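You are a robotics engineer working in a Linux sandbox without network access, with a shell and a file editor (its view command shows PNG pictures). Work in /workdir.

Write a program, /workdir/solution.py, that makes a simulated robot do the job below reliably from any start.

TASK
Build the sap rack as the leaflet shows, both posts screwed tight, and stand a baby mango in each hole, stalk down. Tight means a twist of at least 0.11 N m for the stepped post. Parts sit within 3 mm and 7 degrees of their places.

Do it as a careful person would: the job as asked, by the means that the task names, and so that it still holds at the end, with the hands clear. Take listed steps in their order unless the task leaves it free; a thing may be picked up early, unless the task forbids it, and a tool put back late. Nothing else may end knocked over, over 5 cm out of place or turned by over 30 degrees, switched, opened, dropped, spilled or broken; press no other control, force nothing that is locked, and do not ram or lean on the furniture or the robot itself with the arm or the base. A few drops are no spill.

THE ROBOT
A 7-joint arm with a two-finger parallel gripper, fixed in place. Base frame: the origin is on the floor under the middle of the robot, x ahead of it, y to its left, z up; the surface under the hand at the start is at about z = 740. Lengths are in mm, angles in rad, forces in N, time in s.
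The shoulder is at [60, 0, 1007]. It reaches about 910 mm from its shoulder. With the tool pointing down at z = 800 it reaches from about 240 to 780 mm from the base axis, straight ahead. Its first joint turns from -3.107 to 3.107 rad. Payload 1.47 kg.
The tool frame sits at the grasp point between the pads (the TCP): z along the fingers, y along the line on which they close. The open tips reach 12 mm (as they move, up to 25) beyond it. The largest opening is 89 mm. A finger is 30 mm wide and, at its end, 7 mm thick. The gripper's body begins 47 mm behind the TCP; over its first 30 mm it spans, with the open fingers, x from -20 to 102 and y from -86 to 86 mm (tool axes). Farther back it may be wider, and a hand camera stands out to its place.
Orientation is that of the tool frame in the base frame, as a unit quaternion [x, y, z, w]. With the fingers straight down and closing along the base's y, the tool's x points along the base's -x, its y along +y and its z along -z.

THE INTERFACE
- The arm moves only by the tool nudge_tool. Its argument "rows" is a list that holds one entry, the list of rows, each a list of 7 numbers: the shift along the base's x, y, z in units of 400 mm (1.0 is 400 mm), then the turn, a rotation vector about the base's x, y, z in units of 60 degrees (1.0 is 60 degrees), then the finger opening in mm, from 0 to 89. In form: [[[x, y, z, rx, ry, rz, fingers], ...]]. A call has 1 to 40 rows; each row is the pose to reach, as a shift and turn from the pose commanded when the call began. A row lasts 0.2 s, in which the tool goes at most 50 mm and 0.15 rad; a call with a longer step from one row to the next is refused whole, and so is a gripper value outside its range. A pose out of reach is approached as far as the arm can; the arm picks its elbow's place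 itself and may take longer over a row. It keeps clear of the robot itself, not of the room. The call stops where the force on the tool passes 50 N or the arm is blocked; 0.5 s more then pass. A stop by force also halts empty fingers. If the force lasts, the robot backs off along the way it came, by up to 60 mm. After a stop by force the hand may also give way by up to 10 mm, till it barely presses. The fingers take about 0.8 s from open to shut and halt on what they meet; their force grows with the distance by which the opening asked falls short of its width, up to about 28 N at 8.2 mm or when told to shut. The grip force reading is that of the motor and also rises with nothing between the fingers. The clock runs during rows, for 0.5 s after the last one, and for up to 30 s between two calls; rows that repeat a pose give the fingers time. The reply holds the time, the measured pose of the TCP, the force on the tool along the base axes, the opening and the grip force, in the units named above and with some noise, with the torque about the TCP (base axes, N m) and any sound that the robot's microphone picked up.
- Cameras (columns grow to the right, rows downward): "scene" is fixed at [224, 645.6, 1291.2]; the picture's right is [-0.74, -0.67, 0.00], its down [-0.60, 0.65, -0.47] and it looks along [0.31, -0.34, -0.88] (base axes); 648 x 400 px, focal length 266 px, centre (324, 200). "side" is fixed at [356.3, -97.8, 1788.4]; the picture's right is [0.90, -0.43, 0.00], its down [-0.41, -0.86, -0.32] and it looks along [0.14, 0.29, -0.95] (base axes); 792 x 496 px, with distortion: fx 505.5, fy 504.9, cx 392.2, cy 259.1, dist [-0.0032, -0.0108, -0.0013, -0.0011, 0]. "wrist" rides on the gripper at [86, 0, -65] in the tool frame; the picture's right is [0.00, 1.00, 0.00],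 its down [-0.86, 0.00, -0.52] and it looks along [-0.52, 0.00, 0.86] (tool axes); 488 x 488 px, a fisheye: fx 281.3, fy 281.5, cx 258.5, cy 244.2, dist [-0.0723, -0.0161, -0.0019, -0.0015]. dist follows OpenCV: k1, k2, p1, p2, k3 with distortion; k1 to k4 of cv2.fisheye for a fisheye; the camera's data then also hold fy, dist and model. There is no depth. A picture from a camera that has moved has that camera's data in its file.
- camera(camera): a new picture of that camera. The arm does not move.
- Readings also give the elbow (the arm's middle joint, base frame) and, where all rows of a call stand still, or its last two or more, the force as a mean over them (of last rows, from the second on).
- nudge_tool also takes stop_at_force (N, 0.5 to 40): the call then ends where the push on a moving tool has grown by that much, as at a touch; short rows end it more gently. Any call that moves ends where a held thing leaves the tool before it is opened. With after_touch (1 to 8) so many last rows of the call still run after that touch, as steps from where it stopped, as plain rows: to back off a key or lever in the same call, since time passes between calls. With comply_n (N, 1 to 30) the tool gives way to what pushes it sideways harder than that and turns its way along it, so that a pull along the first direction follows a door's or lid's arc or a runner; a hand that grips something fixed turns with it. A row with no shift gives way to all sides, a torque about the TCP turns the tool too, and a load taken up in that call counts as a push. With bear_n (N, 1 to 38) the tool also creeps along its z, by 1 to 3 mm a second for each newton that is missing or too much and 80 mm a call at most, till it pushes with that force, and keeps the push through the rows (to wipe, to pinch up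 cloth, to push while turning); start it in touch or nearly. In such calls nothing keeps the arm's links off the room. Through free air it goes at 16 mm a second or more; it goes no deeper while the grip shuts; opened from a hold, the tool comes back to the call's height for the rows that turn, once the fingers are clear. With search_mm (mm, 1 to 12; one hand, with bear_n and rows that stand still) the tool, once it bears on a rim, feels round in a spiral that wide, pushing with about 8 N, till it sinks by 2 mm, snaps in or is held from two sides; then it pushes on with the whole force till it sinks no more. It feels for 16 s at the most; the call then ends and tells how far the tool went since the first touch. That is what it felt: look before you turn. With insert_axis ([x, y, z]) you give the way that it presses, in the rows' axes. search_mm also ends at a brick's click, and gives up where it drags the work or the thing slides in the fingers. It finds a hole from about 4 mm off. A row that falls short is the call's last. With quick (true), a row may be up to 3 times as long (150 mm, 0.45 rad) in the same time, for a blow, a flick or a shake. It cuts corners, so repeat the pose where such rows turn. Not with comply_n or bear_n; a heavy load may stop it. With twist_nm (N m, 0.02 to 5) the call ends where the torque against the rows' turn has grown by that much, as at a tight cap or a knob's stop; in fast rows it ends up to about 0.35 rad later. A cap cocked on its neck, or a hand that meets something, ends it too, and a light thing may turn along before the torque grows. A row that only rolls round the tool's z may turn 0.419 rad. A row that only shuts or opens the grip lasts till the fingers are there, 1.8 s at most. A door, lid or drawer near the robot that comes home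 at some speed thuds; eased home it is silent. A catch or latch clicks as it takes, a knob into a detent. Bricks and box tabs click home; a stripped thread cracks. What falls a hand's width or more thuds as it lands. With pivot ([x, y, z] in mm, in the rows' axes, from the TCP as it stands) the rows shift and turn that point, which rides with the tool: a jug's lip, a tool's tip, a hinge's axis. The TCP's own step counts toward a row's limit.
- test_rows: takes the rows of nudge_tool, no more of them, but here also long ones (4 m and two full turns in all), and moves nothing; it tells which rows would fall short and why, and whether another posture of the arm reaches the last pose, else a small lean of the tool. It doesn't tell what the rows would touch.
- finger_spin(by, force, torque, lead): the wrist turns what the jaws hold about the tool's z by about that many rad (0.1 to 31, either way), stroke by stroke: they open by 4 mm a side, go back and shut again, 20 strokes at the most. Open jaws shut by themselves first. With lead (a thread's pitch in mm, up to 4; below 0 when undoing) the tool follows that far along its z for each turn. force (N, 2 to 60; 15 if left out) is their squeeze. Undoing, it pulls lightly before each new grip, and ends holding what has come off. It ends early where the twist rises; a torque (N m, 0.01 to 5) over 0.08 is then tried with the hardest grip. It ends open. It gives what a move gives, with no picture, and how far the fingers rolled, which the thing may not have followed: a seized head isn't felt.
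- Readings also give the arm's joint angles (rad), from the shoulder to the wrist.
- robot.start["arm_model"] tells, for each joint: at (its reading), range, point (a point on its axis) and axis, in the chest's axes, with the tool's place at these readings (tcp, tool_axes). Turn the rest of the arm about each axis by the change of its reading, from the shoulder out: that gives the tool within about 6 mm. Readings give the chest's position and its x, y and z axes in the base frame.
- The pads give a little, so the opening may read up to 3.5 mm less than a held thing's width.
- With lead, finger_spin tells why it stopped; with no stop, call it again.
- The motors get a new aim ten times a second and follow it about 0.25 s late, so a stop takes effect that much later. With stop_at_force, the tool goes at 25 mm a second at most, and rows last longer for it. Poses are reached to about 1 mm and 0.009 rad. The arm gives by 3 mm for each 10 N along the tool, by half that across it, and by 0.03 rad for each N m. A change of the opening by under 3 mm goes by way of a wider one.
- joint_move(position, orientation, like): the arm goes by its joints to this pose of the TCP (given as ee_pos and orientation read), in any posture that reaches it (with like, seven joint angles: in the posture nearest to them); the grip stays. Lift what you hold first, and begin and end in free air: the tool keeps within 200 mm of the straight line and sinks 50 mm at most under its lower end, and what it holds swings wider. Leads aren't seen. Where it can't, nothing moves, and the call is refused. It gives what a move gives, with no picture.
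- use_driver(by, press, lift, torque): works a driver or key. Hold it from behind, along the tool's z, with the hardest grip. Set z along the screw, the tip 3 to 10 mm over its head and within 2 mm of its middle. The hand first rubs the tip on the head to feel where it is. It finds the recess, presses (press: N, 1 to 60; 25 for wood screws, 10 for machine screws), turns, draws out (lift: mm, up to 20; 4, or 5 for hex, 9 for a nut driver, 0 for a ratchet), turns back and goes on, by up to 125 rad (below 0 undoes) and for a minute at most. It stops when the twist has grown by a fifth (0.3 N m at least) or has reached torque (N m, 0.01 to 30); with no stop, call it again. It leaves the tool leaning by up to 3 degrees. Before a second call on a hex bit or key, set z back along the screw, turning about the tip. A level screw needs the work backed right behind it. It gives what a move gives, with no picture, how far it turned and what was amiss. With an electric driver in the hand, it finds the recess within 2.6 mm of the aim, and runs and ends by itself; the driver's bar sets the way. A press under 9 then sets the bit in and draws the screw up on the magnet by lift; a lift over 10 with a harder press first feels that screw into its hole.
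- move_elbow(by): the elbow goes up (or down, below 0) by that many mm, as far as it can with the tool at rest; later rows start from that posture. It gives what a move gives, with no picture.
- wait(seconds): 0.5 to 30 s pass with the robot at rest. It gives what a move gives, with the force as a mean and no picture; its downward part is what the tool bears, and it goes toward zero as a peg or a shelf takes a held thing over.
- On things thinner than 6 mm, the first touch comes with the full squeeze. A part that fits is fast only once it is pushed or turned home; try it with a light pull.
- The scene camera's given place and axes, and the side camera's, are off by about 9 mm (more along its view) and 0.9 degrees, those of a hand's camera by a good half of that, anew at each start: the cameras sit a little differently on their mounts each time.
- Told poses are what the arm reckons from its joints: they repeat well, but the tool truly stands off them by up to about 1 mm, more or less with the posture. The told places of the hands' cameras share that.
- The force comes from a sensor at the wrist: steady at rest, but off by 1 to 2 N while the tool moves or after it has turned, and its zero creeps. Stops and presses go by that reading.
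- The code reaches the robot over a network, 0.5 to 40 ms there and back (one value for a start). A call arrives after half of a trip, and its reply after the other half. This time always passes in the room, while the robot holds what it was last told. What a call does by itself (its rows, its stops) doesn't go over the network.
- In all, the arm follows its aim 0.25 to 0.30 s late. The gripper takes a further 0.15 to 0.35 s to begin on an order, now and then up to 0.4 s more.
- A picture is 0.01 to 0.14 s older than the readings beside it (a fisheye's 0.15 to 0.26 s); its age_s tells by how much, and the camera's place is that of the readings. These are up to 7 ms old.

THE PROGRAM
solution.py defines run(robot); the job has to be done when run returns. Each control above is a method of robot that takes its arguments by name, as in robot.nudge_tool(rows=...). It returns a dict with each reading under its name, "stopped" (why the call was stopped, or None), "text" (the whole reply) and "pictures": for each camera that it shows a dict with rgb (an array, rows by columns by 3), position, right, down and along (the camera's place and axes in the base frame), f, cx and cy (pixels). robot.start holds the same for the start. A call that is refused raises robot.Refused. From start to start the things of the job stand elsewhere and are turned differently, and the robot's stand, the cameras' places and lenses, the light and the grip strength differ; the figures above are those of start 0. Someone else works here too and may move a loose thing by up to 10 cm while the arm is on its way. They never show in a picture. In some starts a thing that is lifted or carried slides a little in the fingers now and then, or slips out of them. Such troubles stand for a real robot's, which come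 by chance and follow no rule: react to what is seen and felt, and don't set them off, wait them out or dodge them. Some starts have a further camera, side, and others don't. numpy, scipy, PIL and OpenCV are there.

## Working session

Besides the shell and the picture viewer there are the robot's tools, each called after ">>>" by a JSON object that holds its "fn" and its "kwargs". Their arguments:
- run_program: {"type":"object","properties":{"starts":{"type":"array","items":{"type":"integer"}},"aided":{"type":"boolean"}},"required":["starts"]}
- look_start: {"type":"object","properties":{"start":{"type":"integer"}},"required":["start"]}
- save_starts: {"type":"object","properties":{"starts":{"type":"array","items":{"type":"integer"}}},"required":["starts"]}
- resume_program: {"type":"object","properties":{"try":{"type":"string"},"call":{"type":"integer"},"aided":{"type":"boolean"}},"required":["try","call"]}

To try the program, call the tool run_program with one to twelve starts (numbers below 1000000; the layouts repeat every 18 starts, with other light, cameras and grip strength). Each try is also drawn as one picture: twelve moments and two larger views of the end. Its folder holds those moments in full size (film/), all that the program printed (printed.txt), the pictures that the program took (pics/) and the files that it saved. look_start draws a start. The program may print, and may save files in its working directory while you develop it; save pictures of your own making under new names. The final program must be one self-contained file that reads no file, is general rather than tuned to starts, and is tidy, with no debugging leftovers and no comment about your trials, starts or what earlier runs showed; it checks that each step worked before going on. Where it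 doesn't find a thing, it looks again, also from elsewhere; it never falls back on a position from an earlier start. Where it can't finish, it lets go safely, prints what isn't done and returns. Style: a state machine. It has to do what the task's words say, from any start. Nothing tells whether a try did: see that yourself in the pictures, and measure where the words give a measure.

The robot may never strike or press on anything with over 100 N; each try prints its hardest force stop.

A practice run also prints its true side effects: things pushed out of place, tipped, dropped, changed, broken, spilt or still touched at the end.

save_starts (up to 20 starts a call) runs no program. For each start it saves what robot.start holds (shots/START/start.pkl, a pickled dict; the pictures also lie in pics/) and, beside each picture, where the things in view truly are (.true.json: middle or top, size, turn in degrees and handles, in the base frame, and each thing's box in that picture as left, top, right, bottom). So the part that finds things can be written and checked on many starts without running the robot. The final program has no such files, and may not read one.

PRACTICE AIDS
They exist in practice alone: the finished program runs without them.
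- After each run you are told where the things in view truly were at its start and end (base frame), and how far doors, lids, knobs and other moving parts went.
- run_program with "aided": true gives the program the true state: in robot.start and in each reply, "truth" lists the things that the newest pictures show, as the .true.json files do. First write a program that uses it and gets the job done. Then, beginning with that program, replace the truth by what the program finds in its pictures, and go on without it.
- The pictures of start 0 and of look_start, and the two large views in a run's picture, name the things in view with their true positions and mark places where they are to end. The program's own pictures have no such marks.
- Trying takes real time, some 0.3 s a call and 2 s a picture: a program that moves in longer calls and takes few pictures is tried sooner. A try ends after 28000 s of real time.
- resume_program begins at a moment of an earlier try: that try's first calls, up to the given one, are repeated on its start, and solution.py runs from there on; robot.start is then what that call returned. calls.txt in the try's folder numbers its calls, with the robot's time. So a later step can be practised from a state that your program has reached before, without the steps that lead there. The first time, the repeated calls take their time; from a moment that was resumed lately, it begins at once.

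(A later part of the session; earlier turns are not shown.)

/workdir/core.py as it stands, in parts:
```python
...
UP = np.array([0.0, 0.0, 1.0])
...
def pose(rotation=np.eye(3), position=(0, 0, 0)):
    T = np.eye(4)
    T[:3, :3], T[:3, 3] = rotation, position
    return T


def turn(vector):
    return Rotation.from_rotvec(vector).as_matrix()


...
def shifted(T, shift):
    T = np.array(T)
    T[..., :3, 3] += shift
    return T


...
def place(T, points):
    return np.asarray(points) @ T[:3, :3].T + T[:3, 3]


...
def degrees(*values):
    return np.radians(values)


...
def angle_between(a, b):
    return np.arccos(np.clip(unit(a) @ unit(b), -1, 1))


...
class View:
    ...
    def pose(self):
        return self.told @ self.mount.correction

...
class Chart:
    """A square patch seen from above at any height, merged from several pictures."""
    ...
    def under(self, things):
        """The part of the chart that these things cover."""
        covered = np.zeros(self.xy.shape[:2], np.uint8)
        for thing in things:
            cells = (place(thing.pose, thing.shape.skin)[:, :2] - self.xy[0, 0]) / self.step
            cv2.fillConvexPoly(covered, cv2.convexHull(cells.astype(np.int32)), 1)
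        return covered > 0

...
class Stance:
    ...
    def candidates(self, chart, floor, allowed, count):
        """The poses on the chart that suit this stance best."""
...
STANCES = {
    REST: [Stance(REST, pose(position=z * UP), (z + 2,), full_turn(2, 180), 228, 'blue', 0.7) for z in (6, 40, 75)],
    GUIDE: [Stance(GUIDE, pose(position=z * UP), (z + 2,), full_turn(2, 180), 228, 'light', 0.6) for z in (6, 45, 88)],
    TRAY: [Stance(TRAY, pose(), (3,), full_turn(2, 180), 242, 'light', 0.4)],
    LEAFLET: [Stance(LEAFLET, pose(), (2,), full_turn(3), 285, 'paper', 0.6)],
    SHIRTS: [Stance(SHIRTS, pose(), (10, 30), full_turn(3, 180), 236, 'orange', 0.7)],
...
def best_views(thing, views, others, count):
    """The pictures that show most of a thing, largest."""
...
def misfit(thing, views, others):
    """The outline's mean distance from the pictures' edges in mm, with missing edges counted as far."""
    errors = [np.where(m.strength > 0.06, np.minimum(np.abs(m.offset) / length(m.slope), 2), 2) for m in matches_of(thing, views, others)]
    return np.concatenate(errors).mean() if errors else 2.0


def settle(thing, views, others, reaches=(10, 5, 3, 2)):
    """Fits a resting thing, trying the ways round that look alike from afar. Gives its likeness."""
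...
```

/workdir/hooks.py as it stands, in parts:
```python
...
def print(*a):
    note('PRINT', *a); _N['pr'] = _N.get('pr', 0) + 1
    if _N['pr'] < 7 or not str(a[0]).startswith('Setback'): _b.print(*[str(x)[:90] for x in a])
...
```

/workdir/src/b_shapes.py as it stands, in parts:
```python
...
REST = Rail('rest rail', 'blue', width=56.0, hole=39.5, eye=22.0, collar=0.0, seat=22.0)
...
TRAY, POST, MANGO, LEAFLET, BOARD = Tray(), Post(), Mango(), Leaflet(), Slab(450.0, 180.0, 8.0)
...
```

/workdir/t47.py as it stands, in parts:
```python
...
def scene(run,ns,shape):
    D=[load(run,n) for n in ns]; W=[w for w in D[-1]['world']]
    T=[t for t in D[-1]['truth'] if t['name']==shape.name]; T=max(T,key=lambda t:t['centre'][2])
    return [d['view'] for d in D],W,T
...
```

```bash
cd /workdir; sed -n 1,290p src/h_job.py
```

```text
# ---------------------------------------------------------------- the job

class Job:
    """The state machine. Each state does one step, checks it and returns the next state."""
    MOST_SETBACKS, MOST_ROUNDS, SURE = 25, 45, 0.6

    def __init__(self, robot):
        self.arm, self.world = Arm(robot), World()
        self.kinematics = Kinematics(robot.start)
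        self.planner = Planner(self.kinematics, self.world)
        self.fixtures = [Thing(Slab(65, 65, 330), pose(position=[*self.kinematics.shoulder[:2], TABLE]))]
        self.fixtures += [Thing(Slab(40, 40, 90), pose(position=picture['position'] - 30 * UP))
                          for name, picture in robot.start['pictures'].items() if name != 'wrist']
        self.site = self.thing = self.plan = self.goal = self.taken_at = None
        self.hold = None            # while a thing is in the hand, the tool's pose in its frame
        self.way_out = None         # while the hand is down among things, the pose that it came from
        self.rack_in_doubt = False
        self.views = []
        self.setbacks = self.rounds = self.surveys = self.searches = 0

    def run(self):
        state = self.survey
        while state:
            try:
                state = state()
            except Setback as setback:
                print(f'Setback: {setback}.')
                self.setbacks += 1
                self.planner.whim += 1.5
                state = self.recover if self.setbacks < self.MOST_SETBACKS else self.give_up if state != self.give_up else None

    # ------------------------------------------------------------ moving and looking

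    def travel(self, visit):
        gap = round(self.arm.gap)
        balls = hand_balls(gap) if self.hold is None else loaded_balls(self.thing.shape, self.hold, gap)
        for joints in self.planner.route(self.arm.joints, visit.joints, balls):
            self.swing(joints)

    def swing(self, joints, splits=3):
        """Goes to a posture by the joints, in halves where the robot refuses the whole."""
        try:
            stopped = self.arm.swing(self.kinematics.forward(joints[None])[0][0], joints)
        except Setback:
            if not splits:
                raise
            self.swing((self.arm.joints + joints) / 2, splits - 1)
            self.swing(joints, splits - 1)
        else:
            self.expect(stopped)

    def expect(self, stopped):
        if stopped:
            raise Setback(f'a move ended early ({stopped})')

    def look_from(self, tools):
        """Pictures from those of the poses that the hand can take."""
        views = []
        for tool in tools:
            for visit in self.planner.visits(tool[None], np.zeros(3), np.zeros(1), 89, self.arm.joints):
                self.travel(visit)
                views.append(self.arm.look())
        return views

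    def look_at(self, targets, size):
        """A picture of each place, each from another side."""
        views = []
        for target in targets:
            taken = [view.pose[:3, 3] - target for view in views]
            self.travel(self.planner.viewpoint(target, size, self.arm.camera, self.arm.joints, taken))
            views.append(self.arm.look())
        return views

    def back_out(self):
        if self.way_out is not None:
            goal, self.way_out = self.way_out, None
            self.expect(self.arm.shift(goal[:3, 3] - self.arm.pose[:3, 3], step=12))

    def look_at_rack(self):
        ends = [place(self.site.rack.pose, (x, 0, 40)) for x in (-150, 150)]
        return self.look_at(sorted(ends, key=lambda end: length(end - self.arm.pose[:3, 3])), 150)

    def follow_rack(self, views, reaches=(6, 3, 2)):
        """Fits the rack anew, as it is loose and may have shifted. Tells whether the pictures bear it out."""
        rack = self.site.rack
        level = flat_pose(rack.at, heading(rack.pose[:3, 0]))
        fit([rack], views, [held_near(level, reaches[0] / 2, 0.001, reaches[0] / 600, 0.3)], reaches, self.world.things)
        rack.likeness = likeness(rack, views, self.world.things)
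        self.rack_in_doubt = rack.likeness < self.SURE
        return not self.rack_in_doubt

    def loose(self, shape):
        return [thing for thing in self.world.of(shape) if thing not in self.site.rack.riders]

    def missing(self, shape):
        return sum(kind is shape for kind, _ in self.site.open_seats()) - len(self.loose(shape))

    def take_stock(self, views, centre, half, shapes, least):
        """Adds to the world the missing parts of these shapes that show in the pictures. Gives the state to go on with."""
        chart = Chart(views, centre, half, 3)
        on_table = (length(chart.xy - self.kinematics.shoulder[:2]) < 950) & (chart.on(self.site.board)[1] > -BOARD.half[1] - 25)
        for seat in self.site.due(MANGO) if MANGO in shapes else ():
            mango = Thing(MANGO, seated_mango(seat, 0))
            near = best_views(mango, views, self.world.things, 2)
            vacant = all(length(other.at - mango.at) > 45 for other in self.world.of(MANGO))
            if vacant and near and is_green(mango, near[0]) and settle_in_seat(mango, seat, near, self.world.things) > self.SURE:
                self.world.things.append(mango)
        for shape in shapes:
            if self.missing(shape) > 0:
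                free = on_table & ~chart.under([thing for thing in self.world.things if thing.shape in (shape, MANGO, POST, LEAFLET)]
                                               + self.loose(REST) + self.loose(GUIDE))
                self.world.things += discover(shape, chart, free, self.world.things, self.missing(shape), least)
        return self.search if any(self.missing(shape) > 0 for shape in shapes) else self.choose

    # ------------------------------------------------------------ states: finding things

    def survey(self):
        """Sweeps the table from high above for the tray and the rails."""
        self.surveys += 1
        if self.surveys > 3:
            return self.give_up
        shoulder, height = self.kinematics.shoulder * [1, 1, 0], TABLE + 340
        self.site, self.world.things = None, self.fixtures + [Thing(Slab(1200, 1200, 275), pose(position=TABLE * UP))]
        self.arm.opening = 89.0
        self.expect(self.arm.shift(max(height - self.arm.pose[2, 3], 0) * UP))
        bearings = degrees(-55, -20, 15, 50, 85) if self.surveys == 1 else degrees(*range(-130, 140, 32))
        bearings = bearings[::-1] if self.arm.pose[1, 3] > shoulder[1] else bearings
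        self.views = self.look_from([hand_down(shoulder + turn(a * UP) @ [400, 0, height], a + np.pi, -0.5) for a in bearings])
        chart = Chart(self.views, shoulder, 950, 5)
        allowed = length(chart.xy - shoulder[:2]) < 850
        found = [STANCES[shape][0].candidates(chart, TABLE + 8, allowed, 1) for shape in (TRAY, REST, GUIDE)]
        if not all(found):
            return self.survey
        rack, *rails = [candidates[0][1] for candidates in found]
        if local(rack.pose, shoulder)[1] > 0:
            rack.pose = rack.pose @ HALF_TURN
        self.site = Site(self.planner, rack)
        unseen = Thing(Slab(340, 100, 270), self.site.board.pose @ pose(position=(0, 305, 0)))
        self.world.things = self.fixtures + [rack, *rails, unseen]
        return self.calibrate

    def calibrate(self):
        """Finds how the camera really sits on the hand, from near views of the rails and the tray."""
        rack, things = self.site.rack, self.world.of(REST) + self.world.of(GUIDE) + [self.site.rack]
        stands = [((-60, -10, 182), 0, 0), ((-100, 20, 172), -np.pi / 2, -0.7), ((0, -30, 192), -np.pi / 2, 0),
                  ((100, 20, 172), -np.pi / 2, -0.7), ((60, -10, 182), np.pi, 0)]
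        views = self.look_from([rack.pose @ hand_down(*stand) for stand in stands])
        fit(things[:2], views, [held_near(rail.pose, 30, 0.15) for rail in things[:2]], (16, 12, 8, 4, 2), mount=self.arm.mount)
        settle(rack, views, (), (12, 8, 4))
        fit(things, views + self.views, [resting_prior(thing) for thing in things], (3, 2, 2), mount=self.arm.mount)
        if len(views) < 4 or min(likeness(thing, views, ()) for thing in things) < self.SURE:
            self.arm.mount.correction = pose()
            return self.survey
        self.arm.mount.known = True
        self.views += views
        return self.map_out

    def map_out(self):
        """Finds what must be kept clear of, and the posts and the mangoes."""
        self.site = Site(self.planner, self.site.rack)
        board, unseen = self.site.board, self.world.things.pop()
        chart = Chart(self.views, board.at, 800, 5)
        x, y = chart.on(board)
        leaflet = discover(LEAFLET, chart, (y > BOARD.half[1] - 10) & (np.abs(x) < 500), [], 1, 0.75)
        shirts = discover(SHIRTS, chart, (np.abs(x) > BOARD.half[0] + 80) & (y > -BOARD.half[1]), [], 1, 0.25)
        beyond = Thing(Slab(1000, 150, 400), board.pose @ pose(position=(0, 600, 0)))
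        self.world.things += [board, beyond] + (leaflet or [unseen]) + shirts
        return self.take_stock(self.views, board.at, 660, (MANGO, POST), 0.5)

    def search(self):
        """Looks all round the rack for parts that are missing, from other sides each time."""
        self.searches += 1
        spots = [(420, -80), (360, 200), (0, 150), (-360, 200), (-450, -60), (0, -120)]
        views = []
        for x, y in spots if self.searches % 2 else spots[::-1]:
            try:
                views += self.look_at([place(self.site.board.pose, (x, y, 20))], 230)
            except Setback:
                continue
        self.take_stock(views, self.site.board.at, 720, (REST, GUIDE, MANGO, POST), 0.5)
        return self.choose

    def find_rack(self):
        """Looks for the rack round the place where it was last."""
        rack, was = self.site.rack, self.site.rack.pose
        views = self.look_at_rack()
        if self.follow_rack(views):
            return self.choose
        views += self.look_at([rack.at] * 2, 260)
        chart = Chart(views, was[:3, 3], 420, 3)
        for _, tray in STANCES[TRAY][0].candidates(chart, was[2, 3], length(chart.xy - was[:2, 3]) < 150, 4):
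            rack.move_to(tray.pose if tray.pose[:3, 0] @ was[:3, 0] > 0 else tray.pose @ HALF_TURN)
            if self.follow_rack(views, (14, 8, 4, 2)):
                return self.choose
        rack.move_to(was)
        raise Setback('the rack is not where it was')

    def choose(self):
        """Takes the leaflet's next step, with the part that is easiest to bring there."""
        if self.rack_in_doubt:
            return self.find_rack
        seats = self.site.open_seats()
        if not seats:
            return self.inspect
        self.rounds += 1
        loose = sorted(self.loose(seats[0][0]), key=lambda thing: length(thing.at - self.kinematics.shoulder))
        if self.rounds > self.MOST_ROUNDS or not loose and self.searches > 5:
            return self.give_up
        if not loose:
            return self.search
        costs = {}
        for thing in loose:
            if thing.shape is MANGO and thing.stands:
                self.thing = thing
                return self.check_mango
            plan = self.site.transfer(thing, self.arm.joints)
            costs[thing] = (plan.cost if plan else 60) + 6 * thing.setbacks
            if costs[thing] < 8:
                break
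        self.thing = min(costs, key=costs.get)
        return self.locate

    def locate(self):
        """Looks closely at the chosen part, and round about it if it is not where it was."""
        thing, others = self.thing, self.world.things
        self.arm.opening = 89.0
        self.arm.fingers(89, rows=1)
        self.views = self.look_at([thing.middle] * 2, thing.shape.size)
        was = thing.middle
        if settle(thing, self.views, others) < self.SURE or thing.misses > 1:
            self.world.things.remove(thing)
            return self.take_stock(self.views, was, thing.shape.size + 220, (thing.shape,), self.SURE)
        if not self.site.due(thing.shape) and not thing.in_the_way:
            return self.choose
        self.plan, thing.in_the_way = self.site.transfer(thing, self.arm.joints), False
        if self.plan:
            return self.grasp
        blocker = self.site.due(thing.shape) and thing.setbacks < 3 and self.site.blocker(thing, self.arm.joints)
        if not blocker:
            raise Setback(f'the {thing.shape.name} cannot be reached')
        thing.setbacks += 1
        self.thing, blocker.in_the_way = blocker, True
        return self.locate

    # ------------------------------------------------------------ states: taking and carrying

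    def grasp(self):
        """Goes down to the part, making sure on the way that it is still there, and grips it."""
        thing, plan = self.thing, self.plan
        self.arm.fingers(plan.opening, rows=1)
        self.travel(plan.pick)
        self.way_out = plan.pick.hover
        thing.tried.append(plan.pick.tool)
        for share in (0.55, 0):
            self.views.append(self.arm.look())
            fit([thing], self.views, [resting_prior(thing)], (3, 2), self.world.things)
            if belied(thing, self.views[-1], self.world.things) and length(thing.at - thing.doubted_at) > 3:
                thing.doubted_at = thing.at
                raise Setback(f'the {thing.shape.name} may have been moved')
            tool = pose(plan.pick.tool[:3, :3], place(thing.pose, plan.hold[:3, 3]))
            stopped = self.arm.move(shifted(tool, share * plan.pick.way), step=8 if share else 3, stop_at_force=5)
            if length(self.arm.pose[:3, 3] - tool[:3, 3]) > 3:
                self.expect(stopped)
        if thing.shape is MANGO:
            self.arm.pinch(MANGO.width_between(inverse(thing.pose) @ self.arm.pose))
        else:
            self.arm.fingers(0, rows=4)
        if not self.grips():
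            thing.misses += 1
            self.arm.fingers(plan.opening)
            raise Setback(f'the fingers missed the {thing.shape.name}')
        self.world.things.remove(thing)
        self.hold, thing.came_from = inverse(thing.pose) @ self.arm.pose, thing.at
        self.taken_at = self.arm.pose
        if plan.pull is not None:
            return self.haul
        if thing.shape is MANGO and thing.stands:
            return self.straighten
        if thing.shape is POST and self.hold[2, 2] < -0.98 and length(thing.at - self.site.nearest_seat(thing)[:3, 3]) < 7:
            return self.tighten
        if self.arm.shift(unit(plan.pick.way) * 14, step=3.5, stop_at_force=4.5) and self.grips():
            self.let_go(plan.opening)
            raise Setback(f'the {thing.shape.name} is caught')
        self.back_out()
        return self.carry

    def grips(self):
        return self.arm.squeeze > 2.5 and self.arm.gap > 0.6 * HANDLING[self.thing.shape].width
```

```bash
cd /workdir; sed -n 290,560p src/h_job.py; cat build.sh ed.py
```

```text
        return self.arm.squeeze > 2.5 and self.arm.gap > 0.6 * HANDLING[self.thing.shape].width

    def haul(self):
        """Draws a far part nearer along the table."""
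        pull = self.plan.pull
        self.way_out = shifted(self.way_out, pull)
        self.arm.shift(pull[2] * UP, step=4)
        self.arm.shift(pull * [1, 1, 0], step=5, stop_at_force=5)
        self.arm.shift(-pull[2] * UP, step=1.5, stop_at_force=2.5)
        self.let_go(self.plan.opening)
        return self.locate

    def see_in_hand(self):
        """Measures how the part sits in the fingers now. Gives the picture."""
        thing, view = self.thing, self.arm.look()
        thing.pose = view.tool @ inverse(self.hold)
        if not self.grips():
            raise Setback(f'the {thing.shape.name} slipped out')
        seen = fit_in_hand(thing.shape, self.hold, view, self.arm.gap, self.world.things)
        if not seen:
            return view
        thing.likeness = seen.likeness
        if seen.likeness < 0.7 * self.SURE:
            raise Setback(f'the {thing.shape.name} is not seen in the fingers')
        if max(length(seen.at - thing.at), 35 * length(turn_between(thing.pose, seen.pose))) > HANDLING[thing.shape].doubt:
            thing.pose, self.hold = seen.pose, inverse(seen.pose) @ view.tool
        return view

    def carry(self):
        """Brings the part over its goal, planning anew if it has slid in the fingers."""
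        thing = self.thing
        self.see_in_hand()
        for _ in range(3):
            planned = self.hold
            options = [self.site.placing(thing, planned, self.arm.joints, seated) for seated in (True, False)]
            if not any(options):
                break
            visit, self.goal = min(filter(None, options), key=lambda option: option[0].cost)
            self.travel(visit)
            view = self.see_in_hand()
            if length(planned[:3, 3] - self.hold[:3, 3]) < 2.5 and length(turn_between(planned, self.hold)) < 0.07:
                self.aim(view, visit.way)
                return self.set_down if self.goal.seat is None else {POST: self.screw, MANGO: self.stand}.get(thing.shape, self.slip_on)
        raise Setback(f'the {thing.shape.name} cannot be brought to its place')

    def aim(self, view, way):
        """Sets the part right above its goal, going by the picture."""
        rack = self.site.rack
        on_rack = inverse(rack.pose) @ self.goal.pose
        others = self.world.things + [self.thing]
        hidden = self.thing.shape in (REST, GUIDE) or edge_support(rack, [view], others)[1] < 40
        if self.goal.seat is not None and not hidden:
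            fit([rack], [view], [held_near(rack.pose, 0.3, 0.0005, 0.001, 0.2)], (3, 2), others)
            self.rack_in_doubt = belied(rack, view, others)
            if self.rack_in_doubt:
                raise Setback('the rack is not seen under the hand')
        self.goal.pose = rack.pose @ on_rack
        self.expect(self.arm.move(shifted(self.goal.pose, way) @ self.hold, step=5))
        self.way_out = self.arm.pose

    # ------------------------------------------------------------ states: putting parts in

    def above_goal(self):
        return (self.arm.pose @ inverse(self.hold))[2, 3] - self.goal.pose[2, 3]

    def move_part(self, height, step, aside=(0, 0, 0), **options):
        """Brings the part to `height` above its goal."""
        stopped = self.arm.move(shifted(self.goal.pose, height * UP + aside) @ self.hold, step, **options)
        if not self.grips():
            raise Setback(f'the {self.thing.shape.name} slipped out')
        return stopped

    def lower(self, free, end, aside=(0, 0, 0)):
        """Goes down to `free` mm above the goal, then slowly on to `end`. Tells whether the part touched."""
        return any(self.move_part(height, step, aside, stop_at_force=force)
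                   for height, step, force in ((free + 10, 5, 4), (free, 5, 4), (end, 1.6, 2.5)))

    def feel_in(self, home, force):
        """Presses the part down, and while it stays over `home` mm high, tries again a little aside."""
        for radius, bearing in [(0, 0)] + list(itertools.product((1.8, 3.6), degrees(0, 180, 60, 240, 120, 300))):
            aside = radius * turn(bearing * UP) @ self.site.rack.pose[:3, 1]
            if self.above_goal() > home and radius:
                self.move_part(self.above_goal() + 5, 2, aside)
            if self.above_goal() > home:
                self.move_part(-4, 1.6, aside, stop_at_force=force)
        if self.above_goal() > home:
            raise Setback(f'the {self.thing.shape.name} does not go down to its place')

    def let_go(self, opening):
        self.thing.pose = self.arm.pose @ inverse(self.hold)
        self.world.things.append(self.thing)
        self.hold = None
        self.arm.fingers(opening, rows=4)
        self.back_out()

    def set_down(self):
        """Rests the part where it is easier to take up again."""
        self.lower(8, -14)
        self.let_go(HANDLING[self.thing.shape].opening)
        return self.locate

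    def screw(self):
        """Touches the tray's floor with the post to learn its height, then feels the post onto its stud."""
        beside = 32 * unit((self.site.rack.at - self.goal.seat[:3, 3]) * [1, 1, 0])
        if not self.lower(8, -12, beside):
            raise Setback('the post did not meet the tray')
        self.hold = inverse(shifted(self.arm.pose @ inverse(self.hold), -self.above_goal() * UP)) @ self.arm.pose
        self.move_part(24, 5, beside)
        self.lower(14, -3)
        self.feel_in(7, 6)
        return self.tighten

    def tighten(self):
        """Takes a centred grip on the post and screws it tight."""
        self.thing.pose = self.arm.pose @ inverse(self.hold)
        centred = hand_down(place(self.thing.pose, (0, 0, 70)), heading(-self.arm.pose[:3, 0]))
        self.arm.fingers(32)
        self.arm.move(centred, step=3)
        self.hold = inverse(self.thing.pose) @ self.arm.pose
        self.way_out = shifted(centred, 60 * UP)
        tight = any('torque' in (self.arm.call('finger_spin', by=25, force=20, torque=0.2, lead=1.0) or '') for _ in range(4))
        self.let_go(HANDLING[POST].opening)
        if not tight:
            raise Setback('the post did not come tight')
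        return self.check

    def slip_on(self):
        """Lowers a rail over the posts."""
        self.lower(Post.HEIGHT + 3 - self.thing.shape.seat, -4)
        self.feel_in(6, 5)
        self.let_go(HANDLING[self.thing.shape].release)
        return self.check

    def stand(self):
        """Lowers a mango into its hole as far as the fingers can go, and lets it slide home."""
        self.lower(25, 0)
        if self.above_goal() > 12:
            raise Setback('the mango met something on its way into the hole')
        self.let_go(self.arm.gap + 7)
        self.doubt_mangoes(within=np.inf)
        self.thing.pose = seated_mango(self.goal.seat, spin_in(self.goal.seat, self.thing))
        return self.check_mango

    def straighten(self):
        """Eases a leaning mango up in its hole, turns it upright and seats it again."""
        seat = self.site.nearest_seat(self.thing)
        self.goal = Goal(seated_mango(seat, spin_in(seat, self.thing)), 0, seat)
        self.arm.shift(6 * UP, step=2)
        if self.grips():
            self.move_part(7, 2)
            self.move_part(5, 1)
            self.move_part(-2, 0.7, stop_at_force=1.2)
        self.way_out = shifted(self.arm.pose, 60 * UP)
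        self.let_go(self.arm.gap + 10)
        self.doubt_mangoes(within=100)
        return self.check_mango

    def doubt_mangoes(self, within):
        """Has the mangoes near the last one looked at again in the end, as it may have jolted them."""
        for mango in self.world.of(MANGO):
            mango.inspected &= length(mango.at - self.thing.at) > within

    # ------------------------------------------------------------ states: checking and ending

    def in_place(self, thing):
        seat = self.site.nearest_seat(thing)
        offset, lean = local(seat, thing.at), angle_between(thing.axis, seat[:3, 2])
        return length(offset[:2]) < 2.3 and abs(offset[2]) < 3 and lean < np.radians(7.5 if thing.shape is MANGO else 5)

    def accept(self, thing):
        self.site.rack.riders.append(thing)
        self.follow_rack(self.views)
        self.planner.whim = 0.0
        return self.choose

    def check(self):
        """Looks whether a post or a rail sits in its place, and where the rack is now."""
        thing, rack, others = self.thing, self.site.rack, self.world.things
        seat = inverse(rack.pose) @ self.site.nearest_seat(thing)
        self.arm.fingers(89, rows=1)
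        self.views = self.look_at_rack()
        if thing.shape is not POST:
            self.follow_rack(self.views)
            fit([thing], self.views, [held_near(thing.pose, 5, 0.1, 0.3)], (8, 4, 2), others)
            thing.likeness = likeness(thing, self.views, others)
            if thing.likeness < self.SURE or not self.in_place(thing):
                raise Setback(f'the {thing.shape.name} does not sit right')
        thing.pose = rack.pose @ seat
        return self.accept(thing)

    def check_mango(self):
        """Looks whether a mango stands upright in its hole."""
        mango = self.thing
        self.arm.fingers(89, rows=1)
        self.views = self.look_at([mango.at + 15 * UP] * 2, 150)
        self.follow_rack(self.views)
        if settle_in_seat(mango, self.site.nearest_seat(mango), self.views, self.world.things) < self.SURE:
            print('A mango is not seen in its hole.')
            self.world.things.remove(mango)
            return self.find_dropped
        if not self.in_place(mango) and mango.straightenings < 5:
            mango.straightenings += 1
            self.plan = self.site.by_the_top(mango, self.arm.joints)
            if self.plan:
                return self.grasp
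        mango.inspected = True
        return self.accept(mango)

    def inspect(self):
        """Has a last look at each mango, and lifts the hand clear."""
        rack = self.site.rack
        doubted = [rider for rider in rack.riders if rider.shape is MANGO and not rider.inspected]
        if doubted:
            self.thing = min(doubted, key=lambda mango: length(mango.at - self.arm.pose[:3, 3]))
            rack.riders.remove(self.thing)
            return self.check_mango
        self.arm.shift(60 * UP)
        askew = sum(not self.in_place(thing) for thing in rack.riders)
        print(f'The sap rack is built and filled, but {askew} mango(es) still lean.' if askew else 'The sap rack is built and filled.')
        return None

    def recover(self):
        """Gets the hand clear after a setback, and takes the work up again."""
        if self.thing:
            self.thing.setbacks += 1
        if self.hold is not None and not self.grips():
            self.thing.pose, self.hold = self.arm.pose @ inverse(self.hold), None
            self.arm.fingers(self.arm.gap)
            self.back_out()
            return self.find_dropped
        self.back_out()
        if self.hold is not None:
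            return self.put_back if self.rack_in_doubt or self.thing.setbacks % 3 == 0 else self.carry
        return self.choose if self.arm.mount.known else self.survey

    def put_back(self):
        """Returns the part in the hand to where it was taken from."""
        pick = self.plan.pick
        self.travel(pick)
        self.way_out = pick.hover
        self.arm.move(self.taken_at, step=4, stop_at_force=3)
        self.let_go(self.plan.opening)
        return self.choose

    def find_dropped(self):
        """Looks for a lost part round the place below where it was last."""
        shape, spot = self.thing.shape, np.array([*self.thing.at[:2], TABLE + 30])
        self.arm.fingers(89, rows=1)
        self.views = self.look_at([spot] * 3, 240)
        self.follow_rack(self.views)
        return self.take_stock(self.views, spot, shape.size + 260, (shape,), self.SURE)

    def give_up(self):
        """Puts down what is held, gets the hand clear and tells what is left to do."""
        missing = [shape.name for shape, _ in self.site.open_seats()] if self.site else ['everything']
        print('Not done. Still to be put in place:', ', '.join(missing))
        if self.hold is not None and self.grips():
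            self.back_out()
            self.put_back()
        return None


def run(robot):
    Job(robot).run()
#!/bin/bash
cd /workdir; cat src/[a-z]_*.py > core.py; cat core.py hooks.py > solution.py; python3 -c "import core"
def sub(f,a,b):
    f='/workdir/src/'+[x for x in __import__('os').listdir('/workdir/src') if x.startswith(f)][0]
    s=open(f).read(); assert s.count(a)==1,(f,s.count(a),a); open(f,'w').write(s.replace(a,b))
```

```bash
cd /workdir; cat hooks.py hooks_drop.py; cat t47.py rp.py lg.sh sm.sh; ls; ls runs 2>/dev/null | tail -20
```

```text
# ================================================================ development hooks
import time as _time, pickle as _pickle, builtins as _b, traceback as _tb
np.set_printoptions(precision=1, suppress=True, linewidth=200)
_f = open('log.txt', 'a'); _N = {'calls': 0, 'pics': 0, 'truth': [], 'job': None}
def note(*a): _b.print(*a, file=_f, flush=True)
def print(*a):
    note('PRINT', *a); _N['pr'] = _N.get('pr', 0) + 1
    if _N['pr'] < 7 or not str(a[0]).startswith('Setback'): _b.print(*[str(x)[:90] for x in a])
def _tr(thing):
    c = {REST: (0, 0, 9), GUIDE: (0, 0, 9), TRAY: (0, 0, 8), POST: (0, 0, 51), LEAFLET: (0, 96.5, 132.5)}.get(thing.shape, (0, 0, 0))
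    c = place(thing.pose, c); name = {LEAFLET: 'sap rack leaflet'}.get(thing.shape, thing.shape.name)
    k = 2 if thing.shape in (POST, MANGO) else 0; d = thing.pose[:3, k] * (-1 if thing.shape is MANGO else 1)
    s = f'{name[-6:]} {c} y{np.degrees(heading(d)):.1f} e{np.degrees(np.arcsin(d[2])):.1f} lk{thing.likeness:.2f}'
    T = [t for t in _N['truth'] if t['name'] == name]
    if T:
        t = min(T, key=lambda t: length(t['centre'] - c))
        s += f" | err {c - t['centre']} true y{t['yaw']:.0f} t{t['tilt']}"
    return s
class _Robot:
    def __init__(s, r): s.r, s.start, s.Refused = r, r.start, r.Refused
    def __getattr__(s, name):
        def f(**k):
            _N['calls'] += 1; o = {a: b for a, b in k.items() if a not in ('rows', 'like', 'position', 'orientation', 'camera', 'seconds')}
            try: r = getattr(s.r, name)(**k)
            except s.Refused as e: note(f'  #{_N["calls"]} {name} REFUSED', e, k if name == 'joint_move' else ''); raise
            if r.get('truth'): _N['truth'] = r['truth']
            if name == 'camera':
                _N['pics'] += 1; j = _N['job']; c = dict(r['pictures']['wrist']); c['rgb'] = cv2.imencode('.png', c['rgb'])[1]
                _pickle.dump(dict(cam=c, tool=j.arm.pose, gap=j.arm.gap, mount=j.arm.mount.correction, truth=r.get('truth'), hold=j.hold, thing=j.thing and (j.thing.shape.name, j.thing.pose),
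                    things=[(t.shape.name, t.pose) for t in j.world.things]), open(f'p{_N["pics"]:03d}.pkl', 'wb'))
                note(f'  #{_N["calls"]} pic {_N["pics"]}')
            elif name != 'wait':
                x = {a: b for a, b in r.items() if a not in _KEYS and not a.startswith('stopped')}
                like = f' dq{np.abs(np.array(k["like"]) - r["joint angles"]).max():.2f} J{np.array(r["joint angles"])}' if name == 'joint_move' else ''
                note(f'  #{_N["calls"]} {name[:6]} t{r["time"]:.0f} {np.array(r["ee_pos"])} F{np.array(r.get("mean force", r["contact_force"]))} g{r["finger_gap"]}/{r["gripper_force"]}{like}', o or '', r['stopped'] or '', x or '')
            return r
        return f
_KEYS = ['stopped', 'text', 'time', 'ee_pos', 'orientation', 'contact_force', 'wrist_torque', 'finger_gap', 'gripper_force', 'joint angles', 'elbow', 'chest position', 'chest axes', 'pictures', 'truth', 'mean force', "joints allow a turn about the tool's z of"]
def _wrap(name):
    f = getattr(Job, name)
    def g(self, *a, **k):
        t0 = _time.process_time()
        if name not in ('see_in_hand', 'aim'): note(f'== {name} after #{_N["calls"]}')
        if name in ('choose', 'recover', 'carry', 'locate', 'check_mango') and self.site: _save(self, name)
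        try: return f(self, *a, **k)
        finally:
            if name in ('calibrate', 'map_out', 'search', 'find_dropped'):
                note('   mount', self.arm.mount.correction[:3, 3], np.degrees(turn_between(pose(), self.arm.mount.correction)))
                for t in self.world.things:
                    if t.shape.name != 'slab' or t.shape is SHIRTS: note('   ', _tr(t))
            elif name in ('locate', 'see_in_hand', 'check', 'check_mango', 'grasp', 'straighten'):
                note(f'   >{name}', _tr(self.thing))
                if name == 'locate' and self.plan: note(f'   plan cost {self.plan.cost:.1f} slant {np.degrees(np.arccos(np.clip(-self.plan.hold[2, 2], -1, 1))):.0f} roll {np.degrees(np.arcsin(self.plan.pick.tool[2, 1])):.0f} cam {self.plan.hold[2, 0] < 0} pull {self.plan.pull}')
                if name == 'see_in_hand' and self.hold is not None: X = inverse(self.hold); note('   inhand', X[:3, 3], np.degrees(turn_between(inverse(self.plan.hold), X)))
                if name[:5] == 'check': note('   >rack', _tr(self.site.rack), 'local', local(self.site.rack.pose, self.thing.at), np.degrees(self.thing.axis[:2]))
            elif name == 'aim': note('   goal', self.goal.pose[:3, 3], _tr(self.site.rack))
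            if _time.process_time() - t0 > 8: note(f'   cpu {_time.process_time() - t0:.0f}s')
    setattr(Job, name, g)
for _n in 'survey calibrate map_out search choose locate grasp haul see_in_hand carry aim set_down screw tighten slip_on stand check check_mango inspect recover give_up straighten put_back find_rack find_dropped'.split():
    if hasattr(Job, _n): _wrap(_n)
_SH = {'rest': REST, 'guide': GUIDE, 'tray': TRAY, 'post': POST, 'mango': MANGO, 'leaflet': LEAFLET, 'board': BOARD, 'shirts': SHIRTS}
def _save(j, state):
    import os
    fn = f's_{_N["calls"]:04d}.pkl'
    if os.path.exists(fn): return
    things = list(j.world.things); extra = [t for t in (j.thing, j.site.board) if t is not None and t not in things]; al = things + extra
    def key(sh): return next((k for k, v in _SH.items() if v is sh), None) or (*sh.half, sh.height)
    p = j.plan
    _pickle.dump(dict(time=j.arm.reading['time'], ee=j.arm.reading['ee_pos'], state=state, calls=_N['calls'], pics=_N['pics'], mount=j.arm.mount.correction, opening=j.arm.opening, n=len(things),
        things=[(key(t.shape), {k: v for k, v in vars(t).items() if k not in ('shape', 'riders')}) for t in al], rack=al.index(j.site.rack), board=al.index(j.site.board),
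        riders=[al.index(t) for t in j.site.rack.riders], thing=al.index(j.thing) if j.thing else None, camera=j.arm.camera,
        plan=p and (vars(p.pick), p.hold, p.opening, p.cost, p.pull), plain={k: v for k, v in vars(j).items() if v is None or isinstance(v, (int, float, np.ndarray))}), open(fn, 'wb'))
def _load(j, start):
    import glob
    for fn in sorted(glob.glob('/workdir/runs/*/s_*.pkl'))[::-1]:
        d = _pickle.load(open(fn, 'rb'))
        if abs(d['time'] - start['time']) < 0.3 and length(np.subtract(d['ee'], start['ee_pos'])) < 1: break
    else: raise RuntimeError('no snapshot')
    note('RESUMED', fn); al = []
    for k, v in d['things']:
        t = Thing(_SH[k] if isinstance(k, str) else Slab(*k[:3]), v['pose']); vars(t).update(v); al.append(t)
    vars(j).update({k: v for k, v in d['plain'].items() if k in vars(j)}); j.setbacks = 0
    j.world.things = al[:d['n']]; j.site = Site(j.planner, al[d['rack']]); j.site.board = al[d['board']]; j.site.rack.riders = [al[k] for k in d['riders']]
    j.thing = None if d['thing'] is None else al[d['thing']]
    if d['plan']: j.plan = Transfer(j.thing, Visit(**d['plan'][0]), *d['plan'][1:])
    j.arm.mount.correction, j.arm.mount.known, j.arm.opening, j.arm.camera = d['mount'], True, d['opening'], d['camera']
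    _N['calls'], _N['pics'] = d['calls'], d['pics']
    real = j.survey
    def first(): j.survey = real; return globals().get('experiment', lambda j, s: s)(j, getattr(j, d['state']))
    j.survey = first
def run(robot):
    _N['truth'] = robot.start.get('truth') or []
    Job.MOST_SETBACKS = 8
    r = _Robot(robot)
    if robot.start['time'] > 0.5:
        import glob
        r.start = dict(robot.start); r.start['pictures'] = _pickle.load(open('/workdir/shots/0/start.pkl', 'rb'))['pictures']
    j = _N['job'] = Job(r)
    try:
        if robot.start['time'] > 0.5: _load(j, robot.start)
        j.run()
    except Exception: note(_tb.format_exc()); _b.print('CRASH', _tb.format_exc()[-400:])
    note('END', _N['calls'], 'calls', _N['pics'], 'pics', j.setbacks, 'setbacks', f'cpu {_time.process_time():.0f}')


# ---- injected drops (development only)
_I = {'rng': None, 'phase': None, 'n': 0, 'kinds': {}}
_P = {POST: 0.3, REST: 0.5, GUIDE: 0.5, MANGO: 0.25}
def _drop(j, where):
    _I['phase'] = None; _I['n'] += 1; _I['kinds'][j.thing.shape] = _I['kinds'].get(j.thing.shape, 0) + 1
    print('INJECT', j.thing.shape.name, where, (j.arm.pose @ inverse(j.hold))[:3, 3].round())
    o = j.arm.opening
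    j.arm.fingers(min(j.arm.gap + 22, 89), rows=4); j.arm.fingers(o, rows=4)
    raise Setback('dropped')
_carry, _swing, _aim = Job.carry, Job.swing, Job.aim
def _c(j):
    if _I['rng'] is None: _I['rng'] = np.random.default_rng(int(j.views[-1].rgb.sum() * 1000) % 2 ** 31)
    r, sh = _I['rng'], j.thing.shape
    _I['phase'] = r.choice(['lift', 'transit', 'transit', 'hover']) if r.random() < _P[sh] and _I['n'] < 4 and _I['kinds'].get(sh, 0) < 1 + (sh is MANGO) else None
    if _I['phase'] == 'lift': _drop(j, 'lift')
    return _carry(j)
def _s(j, joints, splits=3):
    if _I['phase'] == 'transit' and j.hold is not None and splits == 3 and _I['rng'].random() < 0.7:
        _swing(j, j.arm.joints + (joints - j.arm.joints) * _I['rng'].uniform(0.2, 1), 2); _drop(j, 'transit')
    return _swing(j, joints, splits)
def _a(j, view, way):
    _aim(j, view, way)
    if _I['phase']: _drop(j, 'hover')
Job.carry, Job.swing, Job.aim = _c, _s, _a
_run = run
def run(robot):
    _r = Job.run
    def r2(j): j.MOST_SETBACKS = 11; return _r(j)
    Job.run = r2
    _run(robot)
# candidates for dropped things, offline
from rp import *
import time
def scene(run,ns,shape):
    D=[load(run,n) for n in ns]; W=[w for w in D[-1]['world']]
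    T=[t for t in D[-1]['truth'] if t['name']==shape.name]; T=max(T,key=lambda t:t['centre'][2])
    return [d['view'] for d in D],W,T
if __name__=='__main__':
  for run,ns,sh in (('028_start980177',(47,48,49),REST),('028_start296545',(47,48,49),REST),('028_start551823',(52,53,54),REST),('028_start326575',(86,87,88),MANGO)):
    V,W,T=scene(run,ns,sh); print(run,T['centre'],T['yaw'],T['tilt'])
    ch=Chart(V,T['centre'],sh.size+260,3)
    for st in STANCES[sh]:
        for s,t in st.candidates(ch,746,~ch.under([w for w in W if w.shape is MANGO]),2):
            p=t.at.copy(); t0=time.time(); l=settle(t,V,W); print('  ',p,'%.2f'%s,'->',place(t.pose,(0,0,9*(sh is not MANGO))),'tilt %.0f lk %.2f %.1fs'%(np.degrees(angle_between(t.axis,UP)),l,time.time()-t0))
"""replay helpers for pNNN.pkl files"""
import pickle, sys
from core import *
np.set_printoptions(precision=1, suppress=True, linewidth=200)
NAMES={s.name:s for s in (REST,GUIDE,TRAY,POST,MANGO,LEAFLET)}
def load(run,n):
    d=pickle.load(open(f'runs/{run}/p{n:03d}.pkl','rb'))
    c=dict(d['cam']); c['rgb']=cv2.imdecode(c['rgb'],1)
    d['view']=View(c,Mount(d['mount'],True),d['tool'],d['gap']); d['rgb']=c['rgb']
    d['world']=[Thing(NAMES[a],p) for a,p in d['things'] if a in NAMES]
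    d['cur']=Thing(NAMES[d['thing'][0]],d['thing'][1]) if d['thing'] else None
    return d
def draw(d,things=None,z=2,others=(),crop=None,edges=False):
    im=cv2.resize(d['rgb'],None,fx=z,fy=z,interpolation=cv2.INTER_CUBIC); v=d['view']
    for t in (d['world'] if things is None else things):
        o=visible_outline(t,v,others)
        if len(o[0]):
            for u in v.project(place(t.pose,o[0])): cv2.circle(im,tuple(int(x) for x in np.round((u+.5)*z-.5)),1,(255,0,0),-1)
    if crop is not None:
        c=((v.project(crop[0])+.5)*z).astype(int); r=crop[1]
        im=cv2.copyMakeBorder(im,r,r,r,r,cv2.BORDER_CONSTANT); c=np.clip(c,0,488*z); im=im[c[1]:c[1]+2*r,c[0]:c[0]+2*r]
    return im
def show(ims,cols=2,name='a'):
    while len(ims)%cols: ims.append(np.zeros_like(ims[0]))
    cv2.imwrite(f'v/{name}.png',np.vstack([np.hstack(ims[i:i+cols]) for i in range(0,len(ims),cols)])[...,::-1])
def truth_of(d,name,near):
    T=[t for t in d['truth'] if t['name']==name]
    return min(T,key=lambda t:length(np.array(t['centre'])-near))
def edges(d,t,z=2,reach=7,others=(),crop=None):
    im=cv2.resize(np.clip(255*(d['rgb']/255.)**0.7*(0.7+0.3*d['view'].open[...,None]),0,255).astype(np.uint8),None,fx=z,fy=z,interpolation=cv2.INTER_CUBIC); v=d['view']
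    o=visible_outline(t,v,others)
    if len(o[0])>3:
        m=match_edges(t,v,o,reach); uv=v.project(m.points); n=unit(v.project(m.points+0.1*o[1]@t.pose[:3,:3].T)-uv)
        for u,k,off,s in zip(uv,n,m.offset,m.strength):
            f=lambda p:tuple(int(x) for x in np.round((p+.5)*z-.5))
            cv2.circle(im,f(u),1,(255,0,0),-1)
            if s>0.06: cv2.circle(im,f(u+k*off),1,(0,255,255),-1)
    if crop is not None:
        c=((v.project(crop[0])+.5)*z).astype(int); r=crop[1]
        im=cv2.copyMakeBorder(im,r,r,r,r,cv2.BORDER_CONSTANT); c=np.clip(c,0,488*z); im=im[c[1]:c[1]+2*r,c[0]:c[0]+2*r]
    return im
def inhand_pics(run):
    import glob
    out=[]
    for f in sorted(glob.glob(f'runs/{run}/p*.pkl')):
        d=pickle.load(open(f,'rb'))
        if d['hold'] is not None: out.append((int(f[-7:-4]),d['thing'][0]))
    return out
#!/bin/bash
# lg.sh run from to : condensed log
f=$(ls -d /workdir/runs/$1*|head -1)/log.txt
sed -n "${2:-1},${3:-9999}p" $f | grep -v ' pic [0-9]*$x' | sed -e "s/the force on the tool changed by as much as was asked; the commanded pose now lies on the row's line, as far along as the tool got/FSTOP/; s/; the commanded pose is now the measured one//; s/{'stop_at_force': \([0-9.]*\)}/sf\1/; s/{'by': 25, 'force': 20, 'torque': 0.2, 'lead': 1.0}//; s/  */ /g" | cut -c1-${W:-200}
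#!/bin/bash
# summary of runs: states sequence + checks
for d in /workdir/runs/$1*; do f=$d/log.txt; echo "--- $(basename $d): $(tail -1 $f)"
grep -n '^==\|PRINT' $f | sed 's/ after #[0-9]*//; s/== //; s/PRINT Setback//' | grep -v ':choose\|:grasp\|:carry\|:survey\|:calibrate\|:recover' | cut -c1-70| sed 's/check_mango/cm/; s/locate/L/; s/straighten/STR/' | tr '\n' ' '; echo
[ -n "$2" ] && grep -A1 '>check_mango' $f | grep -v '^--' | sed 's/.*lk\(....\) | err \(.*\) true y.* t\(.*\)/\1 \2 t\3/' | paste - - | sed 's/\t.*local/ local/; s/  */ /g'
done
build.sh
core.py
dev.py
e1.py
e2.py
e3.py
e4.py
e5.py
e6.py
ed.py
exp1.py
exp10.py
exp11.py
exp12.py
exp2.py
exp3.py
exp30.py
exp4.py
exp5.py
exp6.py
exp7.py
exp8.py
exp9.py
hooks.py
hooks_base.py
hooks_drop.py
kin.py
lg.sh
lib0.py
mango.pkl
mount22.pkl
mount24.pkl
mount28.pkl
mount30.pkl
mount32.pkl
mount35.pkl
mount5.pkl
o1.txt
o2.txt
pics
rp.py
runs
shapefit.py
shots
sm.sh
snap.py
solution.py
src
src_old1
src_old2
src_old3
src_old4
start0
t1.py
t10.py
t11.py
t12.py
t13.py
t14.py
t15.py
t16.py
t17.py
t18.py
t19.py
t2.py
t20.py
t21.py
t22.py
t23.py
t24.py
t25.py
t26.py
t27.py
t28.py
t29.py
t3.py
t30.py
t31.py
t32.py
t33.py
t34.py
t35.py
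t36.py
t37.py
t38.py
t39.py
t4.py
t40.py
t41.py
t42.py
t43.py
t44.py
t45.py
t46.py
t47.py
t5.py
t6.py
t7.py
t8.py
t9.py
tools.py
truth.py
v
027_start320757
027_start363860
027_start548178
027_start593739
027_start653131
027_start774441
027_start785713
027_start834437
027_start941533
027_start972382
028_start110365
028_start152885
028_start296545
028_start326575
028_start398163
028_start551823
028_start584343
028_start745524
028_start852078
028_start980177
```

```bash
cd /workdir; cp -r src src_old5; cat > t48.py <<'E'
from t47 import *
FLIP = pose(turn([np.pi,0,0]), (0,0,4))
V,W,T=scene('028_start551823',(52,53,54),REST); print(T)
ch=Chart(V,T['centre'],REST.size+260,3)
st=STANCES[REST][0]
for s,t in st.candidates(ch,746,~ch.under([w for w in W if w.shape is MANGO]),2):
    p=t.pose
    for way in (p,p@FLIP,shifted(p@FLIP,8*UP)):
        t.pose=way; l=settle(t,V,W); print(place(t.pose,(0,0,9)),'tilt %.0f lk %.2f mis %.2f'%(np.degrees(angle_between(t.axis,UP)),l,misfit(t,best_views(t,V,W,3),W)))
E
python3 t48.py; grep -n "pic 5[2-9]\|>locate\|>check\|PRINT" runs/028_start551823/log.txt | sed -n 1,60p | cut -c1-170
```

```text
{'name': 'rest rail', 'centre': [381.0, -62.0, 769.0], 'size': [448.0, 56.0, 18.0], 'yaw': -91.0, 'tilt': 171, 'foot_top_z': [756.0, 782.0]}
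[379.2 -62.2 781.5] tilt 8 lk 0.71 mis 0.81
[381.3 -62.2 767.6] tilt 171 lk 0.97 mis 0.37
[381.3 -62.2 767.6] tilt 171 lk 0.97 mis 0.37
[382.8  13.7 772.6] tilt 14 lk 0.41 mis 1.32
[382.5  13.7 767.5] tilt 171 lk 0.71 mis 0.80
[382.5  13.7 767.5] tilt 171 lk 0.71 mis 0.80
53:   >locate d post [286.2 151.1 797.3] y147.3 e89.8 lk0.93 | err [ 0.2  0.1 -1.7] true y5 t0
71:PRINT INJECT stepped post transit [327. 152. 823.]
74:PRINT Setback: dropped.
106:   >locate d post [ 481.3 -479.   798.4] y11.4 e89.8 lk0.85 | err [-0.7 -0.  -0.6] true y-50 t0
150:   >check d post [ 460.  -267.4  801.4] y104.9 e90.0 lk0.96 | err [ 0.   0.6 -1.6] true y42 t0
159:   >locate d post [563.9 434.3 759.4] y3.0 e-5.9 lk0.33 | err [236.9 283.3 -51.6] true y4 t0
196:   >locate d post [326.9 150.9 796.1] y139.2 e89.9 lk0.83 | err [ -0.1  -0.1 -14.9] true y4 t0
256:PRINT Setback: the stepped post does not go down to its place.
294:   >check d post [461.4 146.  801. ] y115.7 e90.0 lk0.61 | err [ 0.4 -0.  -2. ] true y7 t0
303:   >locate t rail [345.3 -60.1 763.5] y90.1 e-0.0 lk0.97 | err [ 0.3 -0.1 -1.5] true y-90 t0
321:PRINT INJECT rest rail transit [428. -63. 886.]
324:PRINT Setback: dropped.
330:  #256 pic 52
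332:  #259 pic 53
334:  #262 pic 54
352:  #266 pic 55
354:  #269 pic 56
355:   >locate t rail [378.8 -62.  781.7] y89.1 e-0.1 lk0.74 | err [-2.2 -0.  12.7] true y-91 t171
360:  #273 pic 57
362:  #276 pic 58
367:PRINT Setback: the fingers missed the rest rail.
374:  #284 pic 59
377:   >locate t rail [401.  -62.3 775.8] y89.0 e-0.1 lk0.75 | err [ 1.  -0.3 12.8] true y-91 t176
389:PRINT Setback: the fingers missed the rest rail.
399:   >locate t rail [409.5 -62.9 772. ] y89.7 e0.1 lk0.74 | err [ 0.5  0.1 13. ] true y-90 t176
408:   >locate t rail [408.8 -62.7 771.8] y89.7 e-0.1 lk0.71 | err [-0.2  0.3 12.8] true y-90 t176
443:   >check t rail [460.8 -62.1 781. ] y-90.1 e-0.0 lk0.69 | err [-0.2 -0.1 12. ] true y90 t180
452:   >locate e rail [590.2 -60.4 762.7] y90.0 e0.0 lk1.00 | err [ 0.2 -0.4 -2.3] true y-90 t0
488:   >check e rail [461.1 -62.7 839.1] y-90.3 e-0.0 lk0.93 | err [ 0.1 -0.7 -1.9] true y-90 t0
497:   >locate  mango [347.6 262.6 769.7] y81.7 e6.0 lk0.97 | err [ 0.6 -0.4 -1.3] true y82 t6
540:   >check_mango  mango [459.7  87.5 818.4] y-162.2 e-89.2 lk0.82 | err [-0.3 -0.5 -2.6] true y-111 t90
565:   >check_mango  mango [459.7  88.  817.5] y-125.9 e-89.7 lk0.85 | err [-0.3  0.  -2.5] true y-90 t91
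592:   >check_mango  mango [461.6  89.3 819.1] y-136.1 e-86.0 lk0.97 | err [ 0.6  0.3 -0.9] true y-112 t90
601:   >locate  mango [ 367.5 -403.2  769.4] y-102.6 e6.4 lk0.94 | err [-0.5 -0.2 -1.6] true y-102 t6
626:PRINT INJECT baby mango hover [461.  16. 945.]
629:PRINT Setback: dropped.
686:   >check_mango  mango [463.7  15.2 818.9] y129.3 e-87.4 lk0.90 | err [ 0.7  0.2 -2.1] true y130 t93
711:   >check_mango  mango [460.9  15.7 818.8] y40.5 e-87.5 lk0.76 | err [-0.1 -0.3 -1.2] true y35 t88
720:   >locate  mango [577.1 277.6 769.5] y-82.0 e6.5 lk0.97 | err [ 0.1 -0.4 -1.5] true y-82 t6
756:   >check_mango  mango [461.7 -62.5 819.5] y74.8 e-84.9 lk0.90 | err [-0.3 -0.5 -0.5] true y72 t91
765:   >locate  mango [457.4 326.9 768.8] y4.8 e6.1 lk0.98 | err [ 0.4 -0.1 -2.2] true y5 t6
805:   >check_mango  mango [ 465.1 -137.3  819.6] y157.0 e-83.4 lk0.85 | err [ 0.1 -0.3 -1.4] true y155 t97
830:   >check_mango  mango [ 459.8 -137.5  820.4] y85.3 e-85.2 lk0.85 | err [ 0.8  0.5 -0.6] true y76 t89
839:   >locate  mango [ 568.2 -398.   769.6] y94.8 e5.9 lk0.95 | err [ 0.2  0.  -1.4] true y95 t6
857:PRINT INJECT baby mango transit [ 578. -346.  873.]
860:PRINT Setback: dropped.
891:   >locate  mango [ 601.1 -296.1  769.9] y54.4 e0.5 lk0.95 | err [ 0.1 -0.1 -2.1] true y55 t16
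927:   >check_mango  mango [ 458.9 -212.4  819.4] y46.4 e-87.8 lk0.92 | err [-0.1 -0.4 -1.6] true y56 t89
937:   >check_mango  mango [ 459.  -138.5  819.5] y75.3 e-84.0 lk0.89 | err [-0.  -0.5 -1.5] true y78 t89
947:   >check_mango  mango [461.8 -62.  819. ] y75.2 e-84.6 lk0.86 | err [ 0.8 -0.  -1. ] true y66 t90
957:   >check_mango  mango [461.6  15.1 818.7] y63.1 e-87.2 lk0.90 | err [ 0.6  0.1 -1.3] true y42 t89
967:   >check_mango  mango [461.4  90.8 819.4] y-106.2 e-85.3 lk0.91 | err [ 0.4 -0.2 -0.6] true y-92 t92
972:PRINT The sap rack is built and filled.
```

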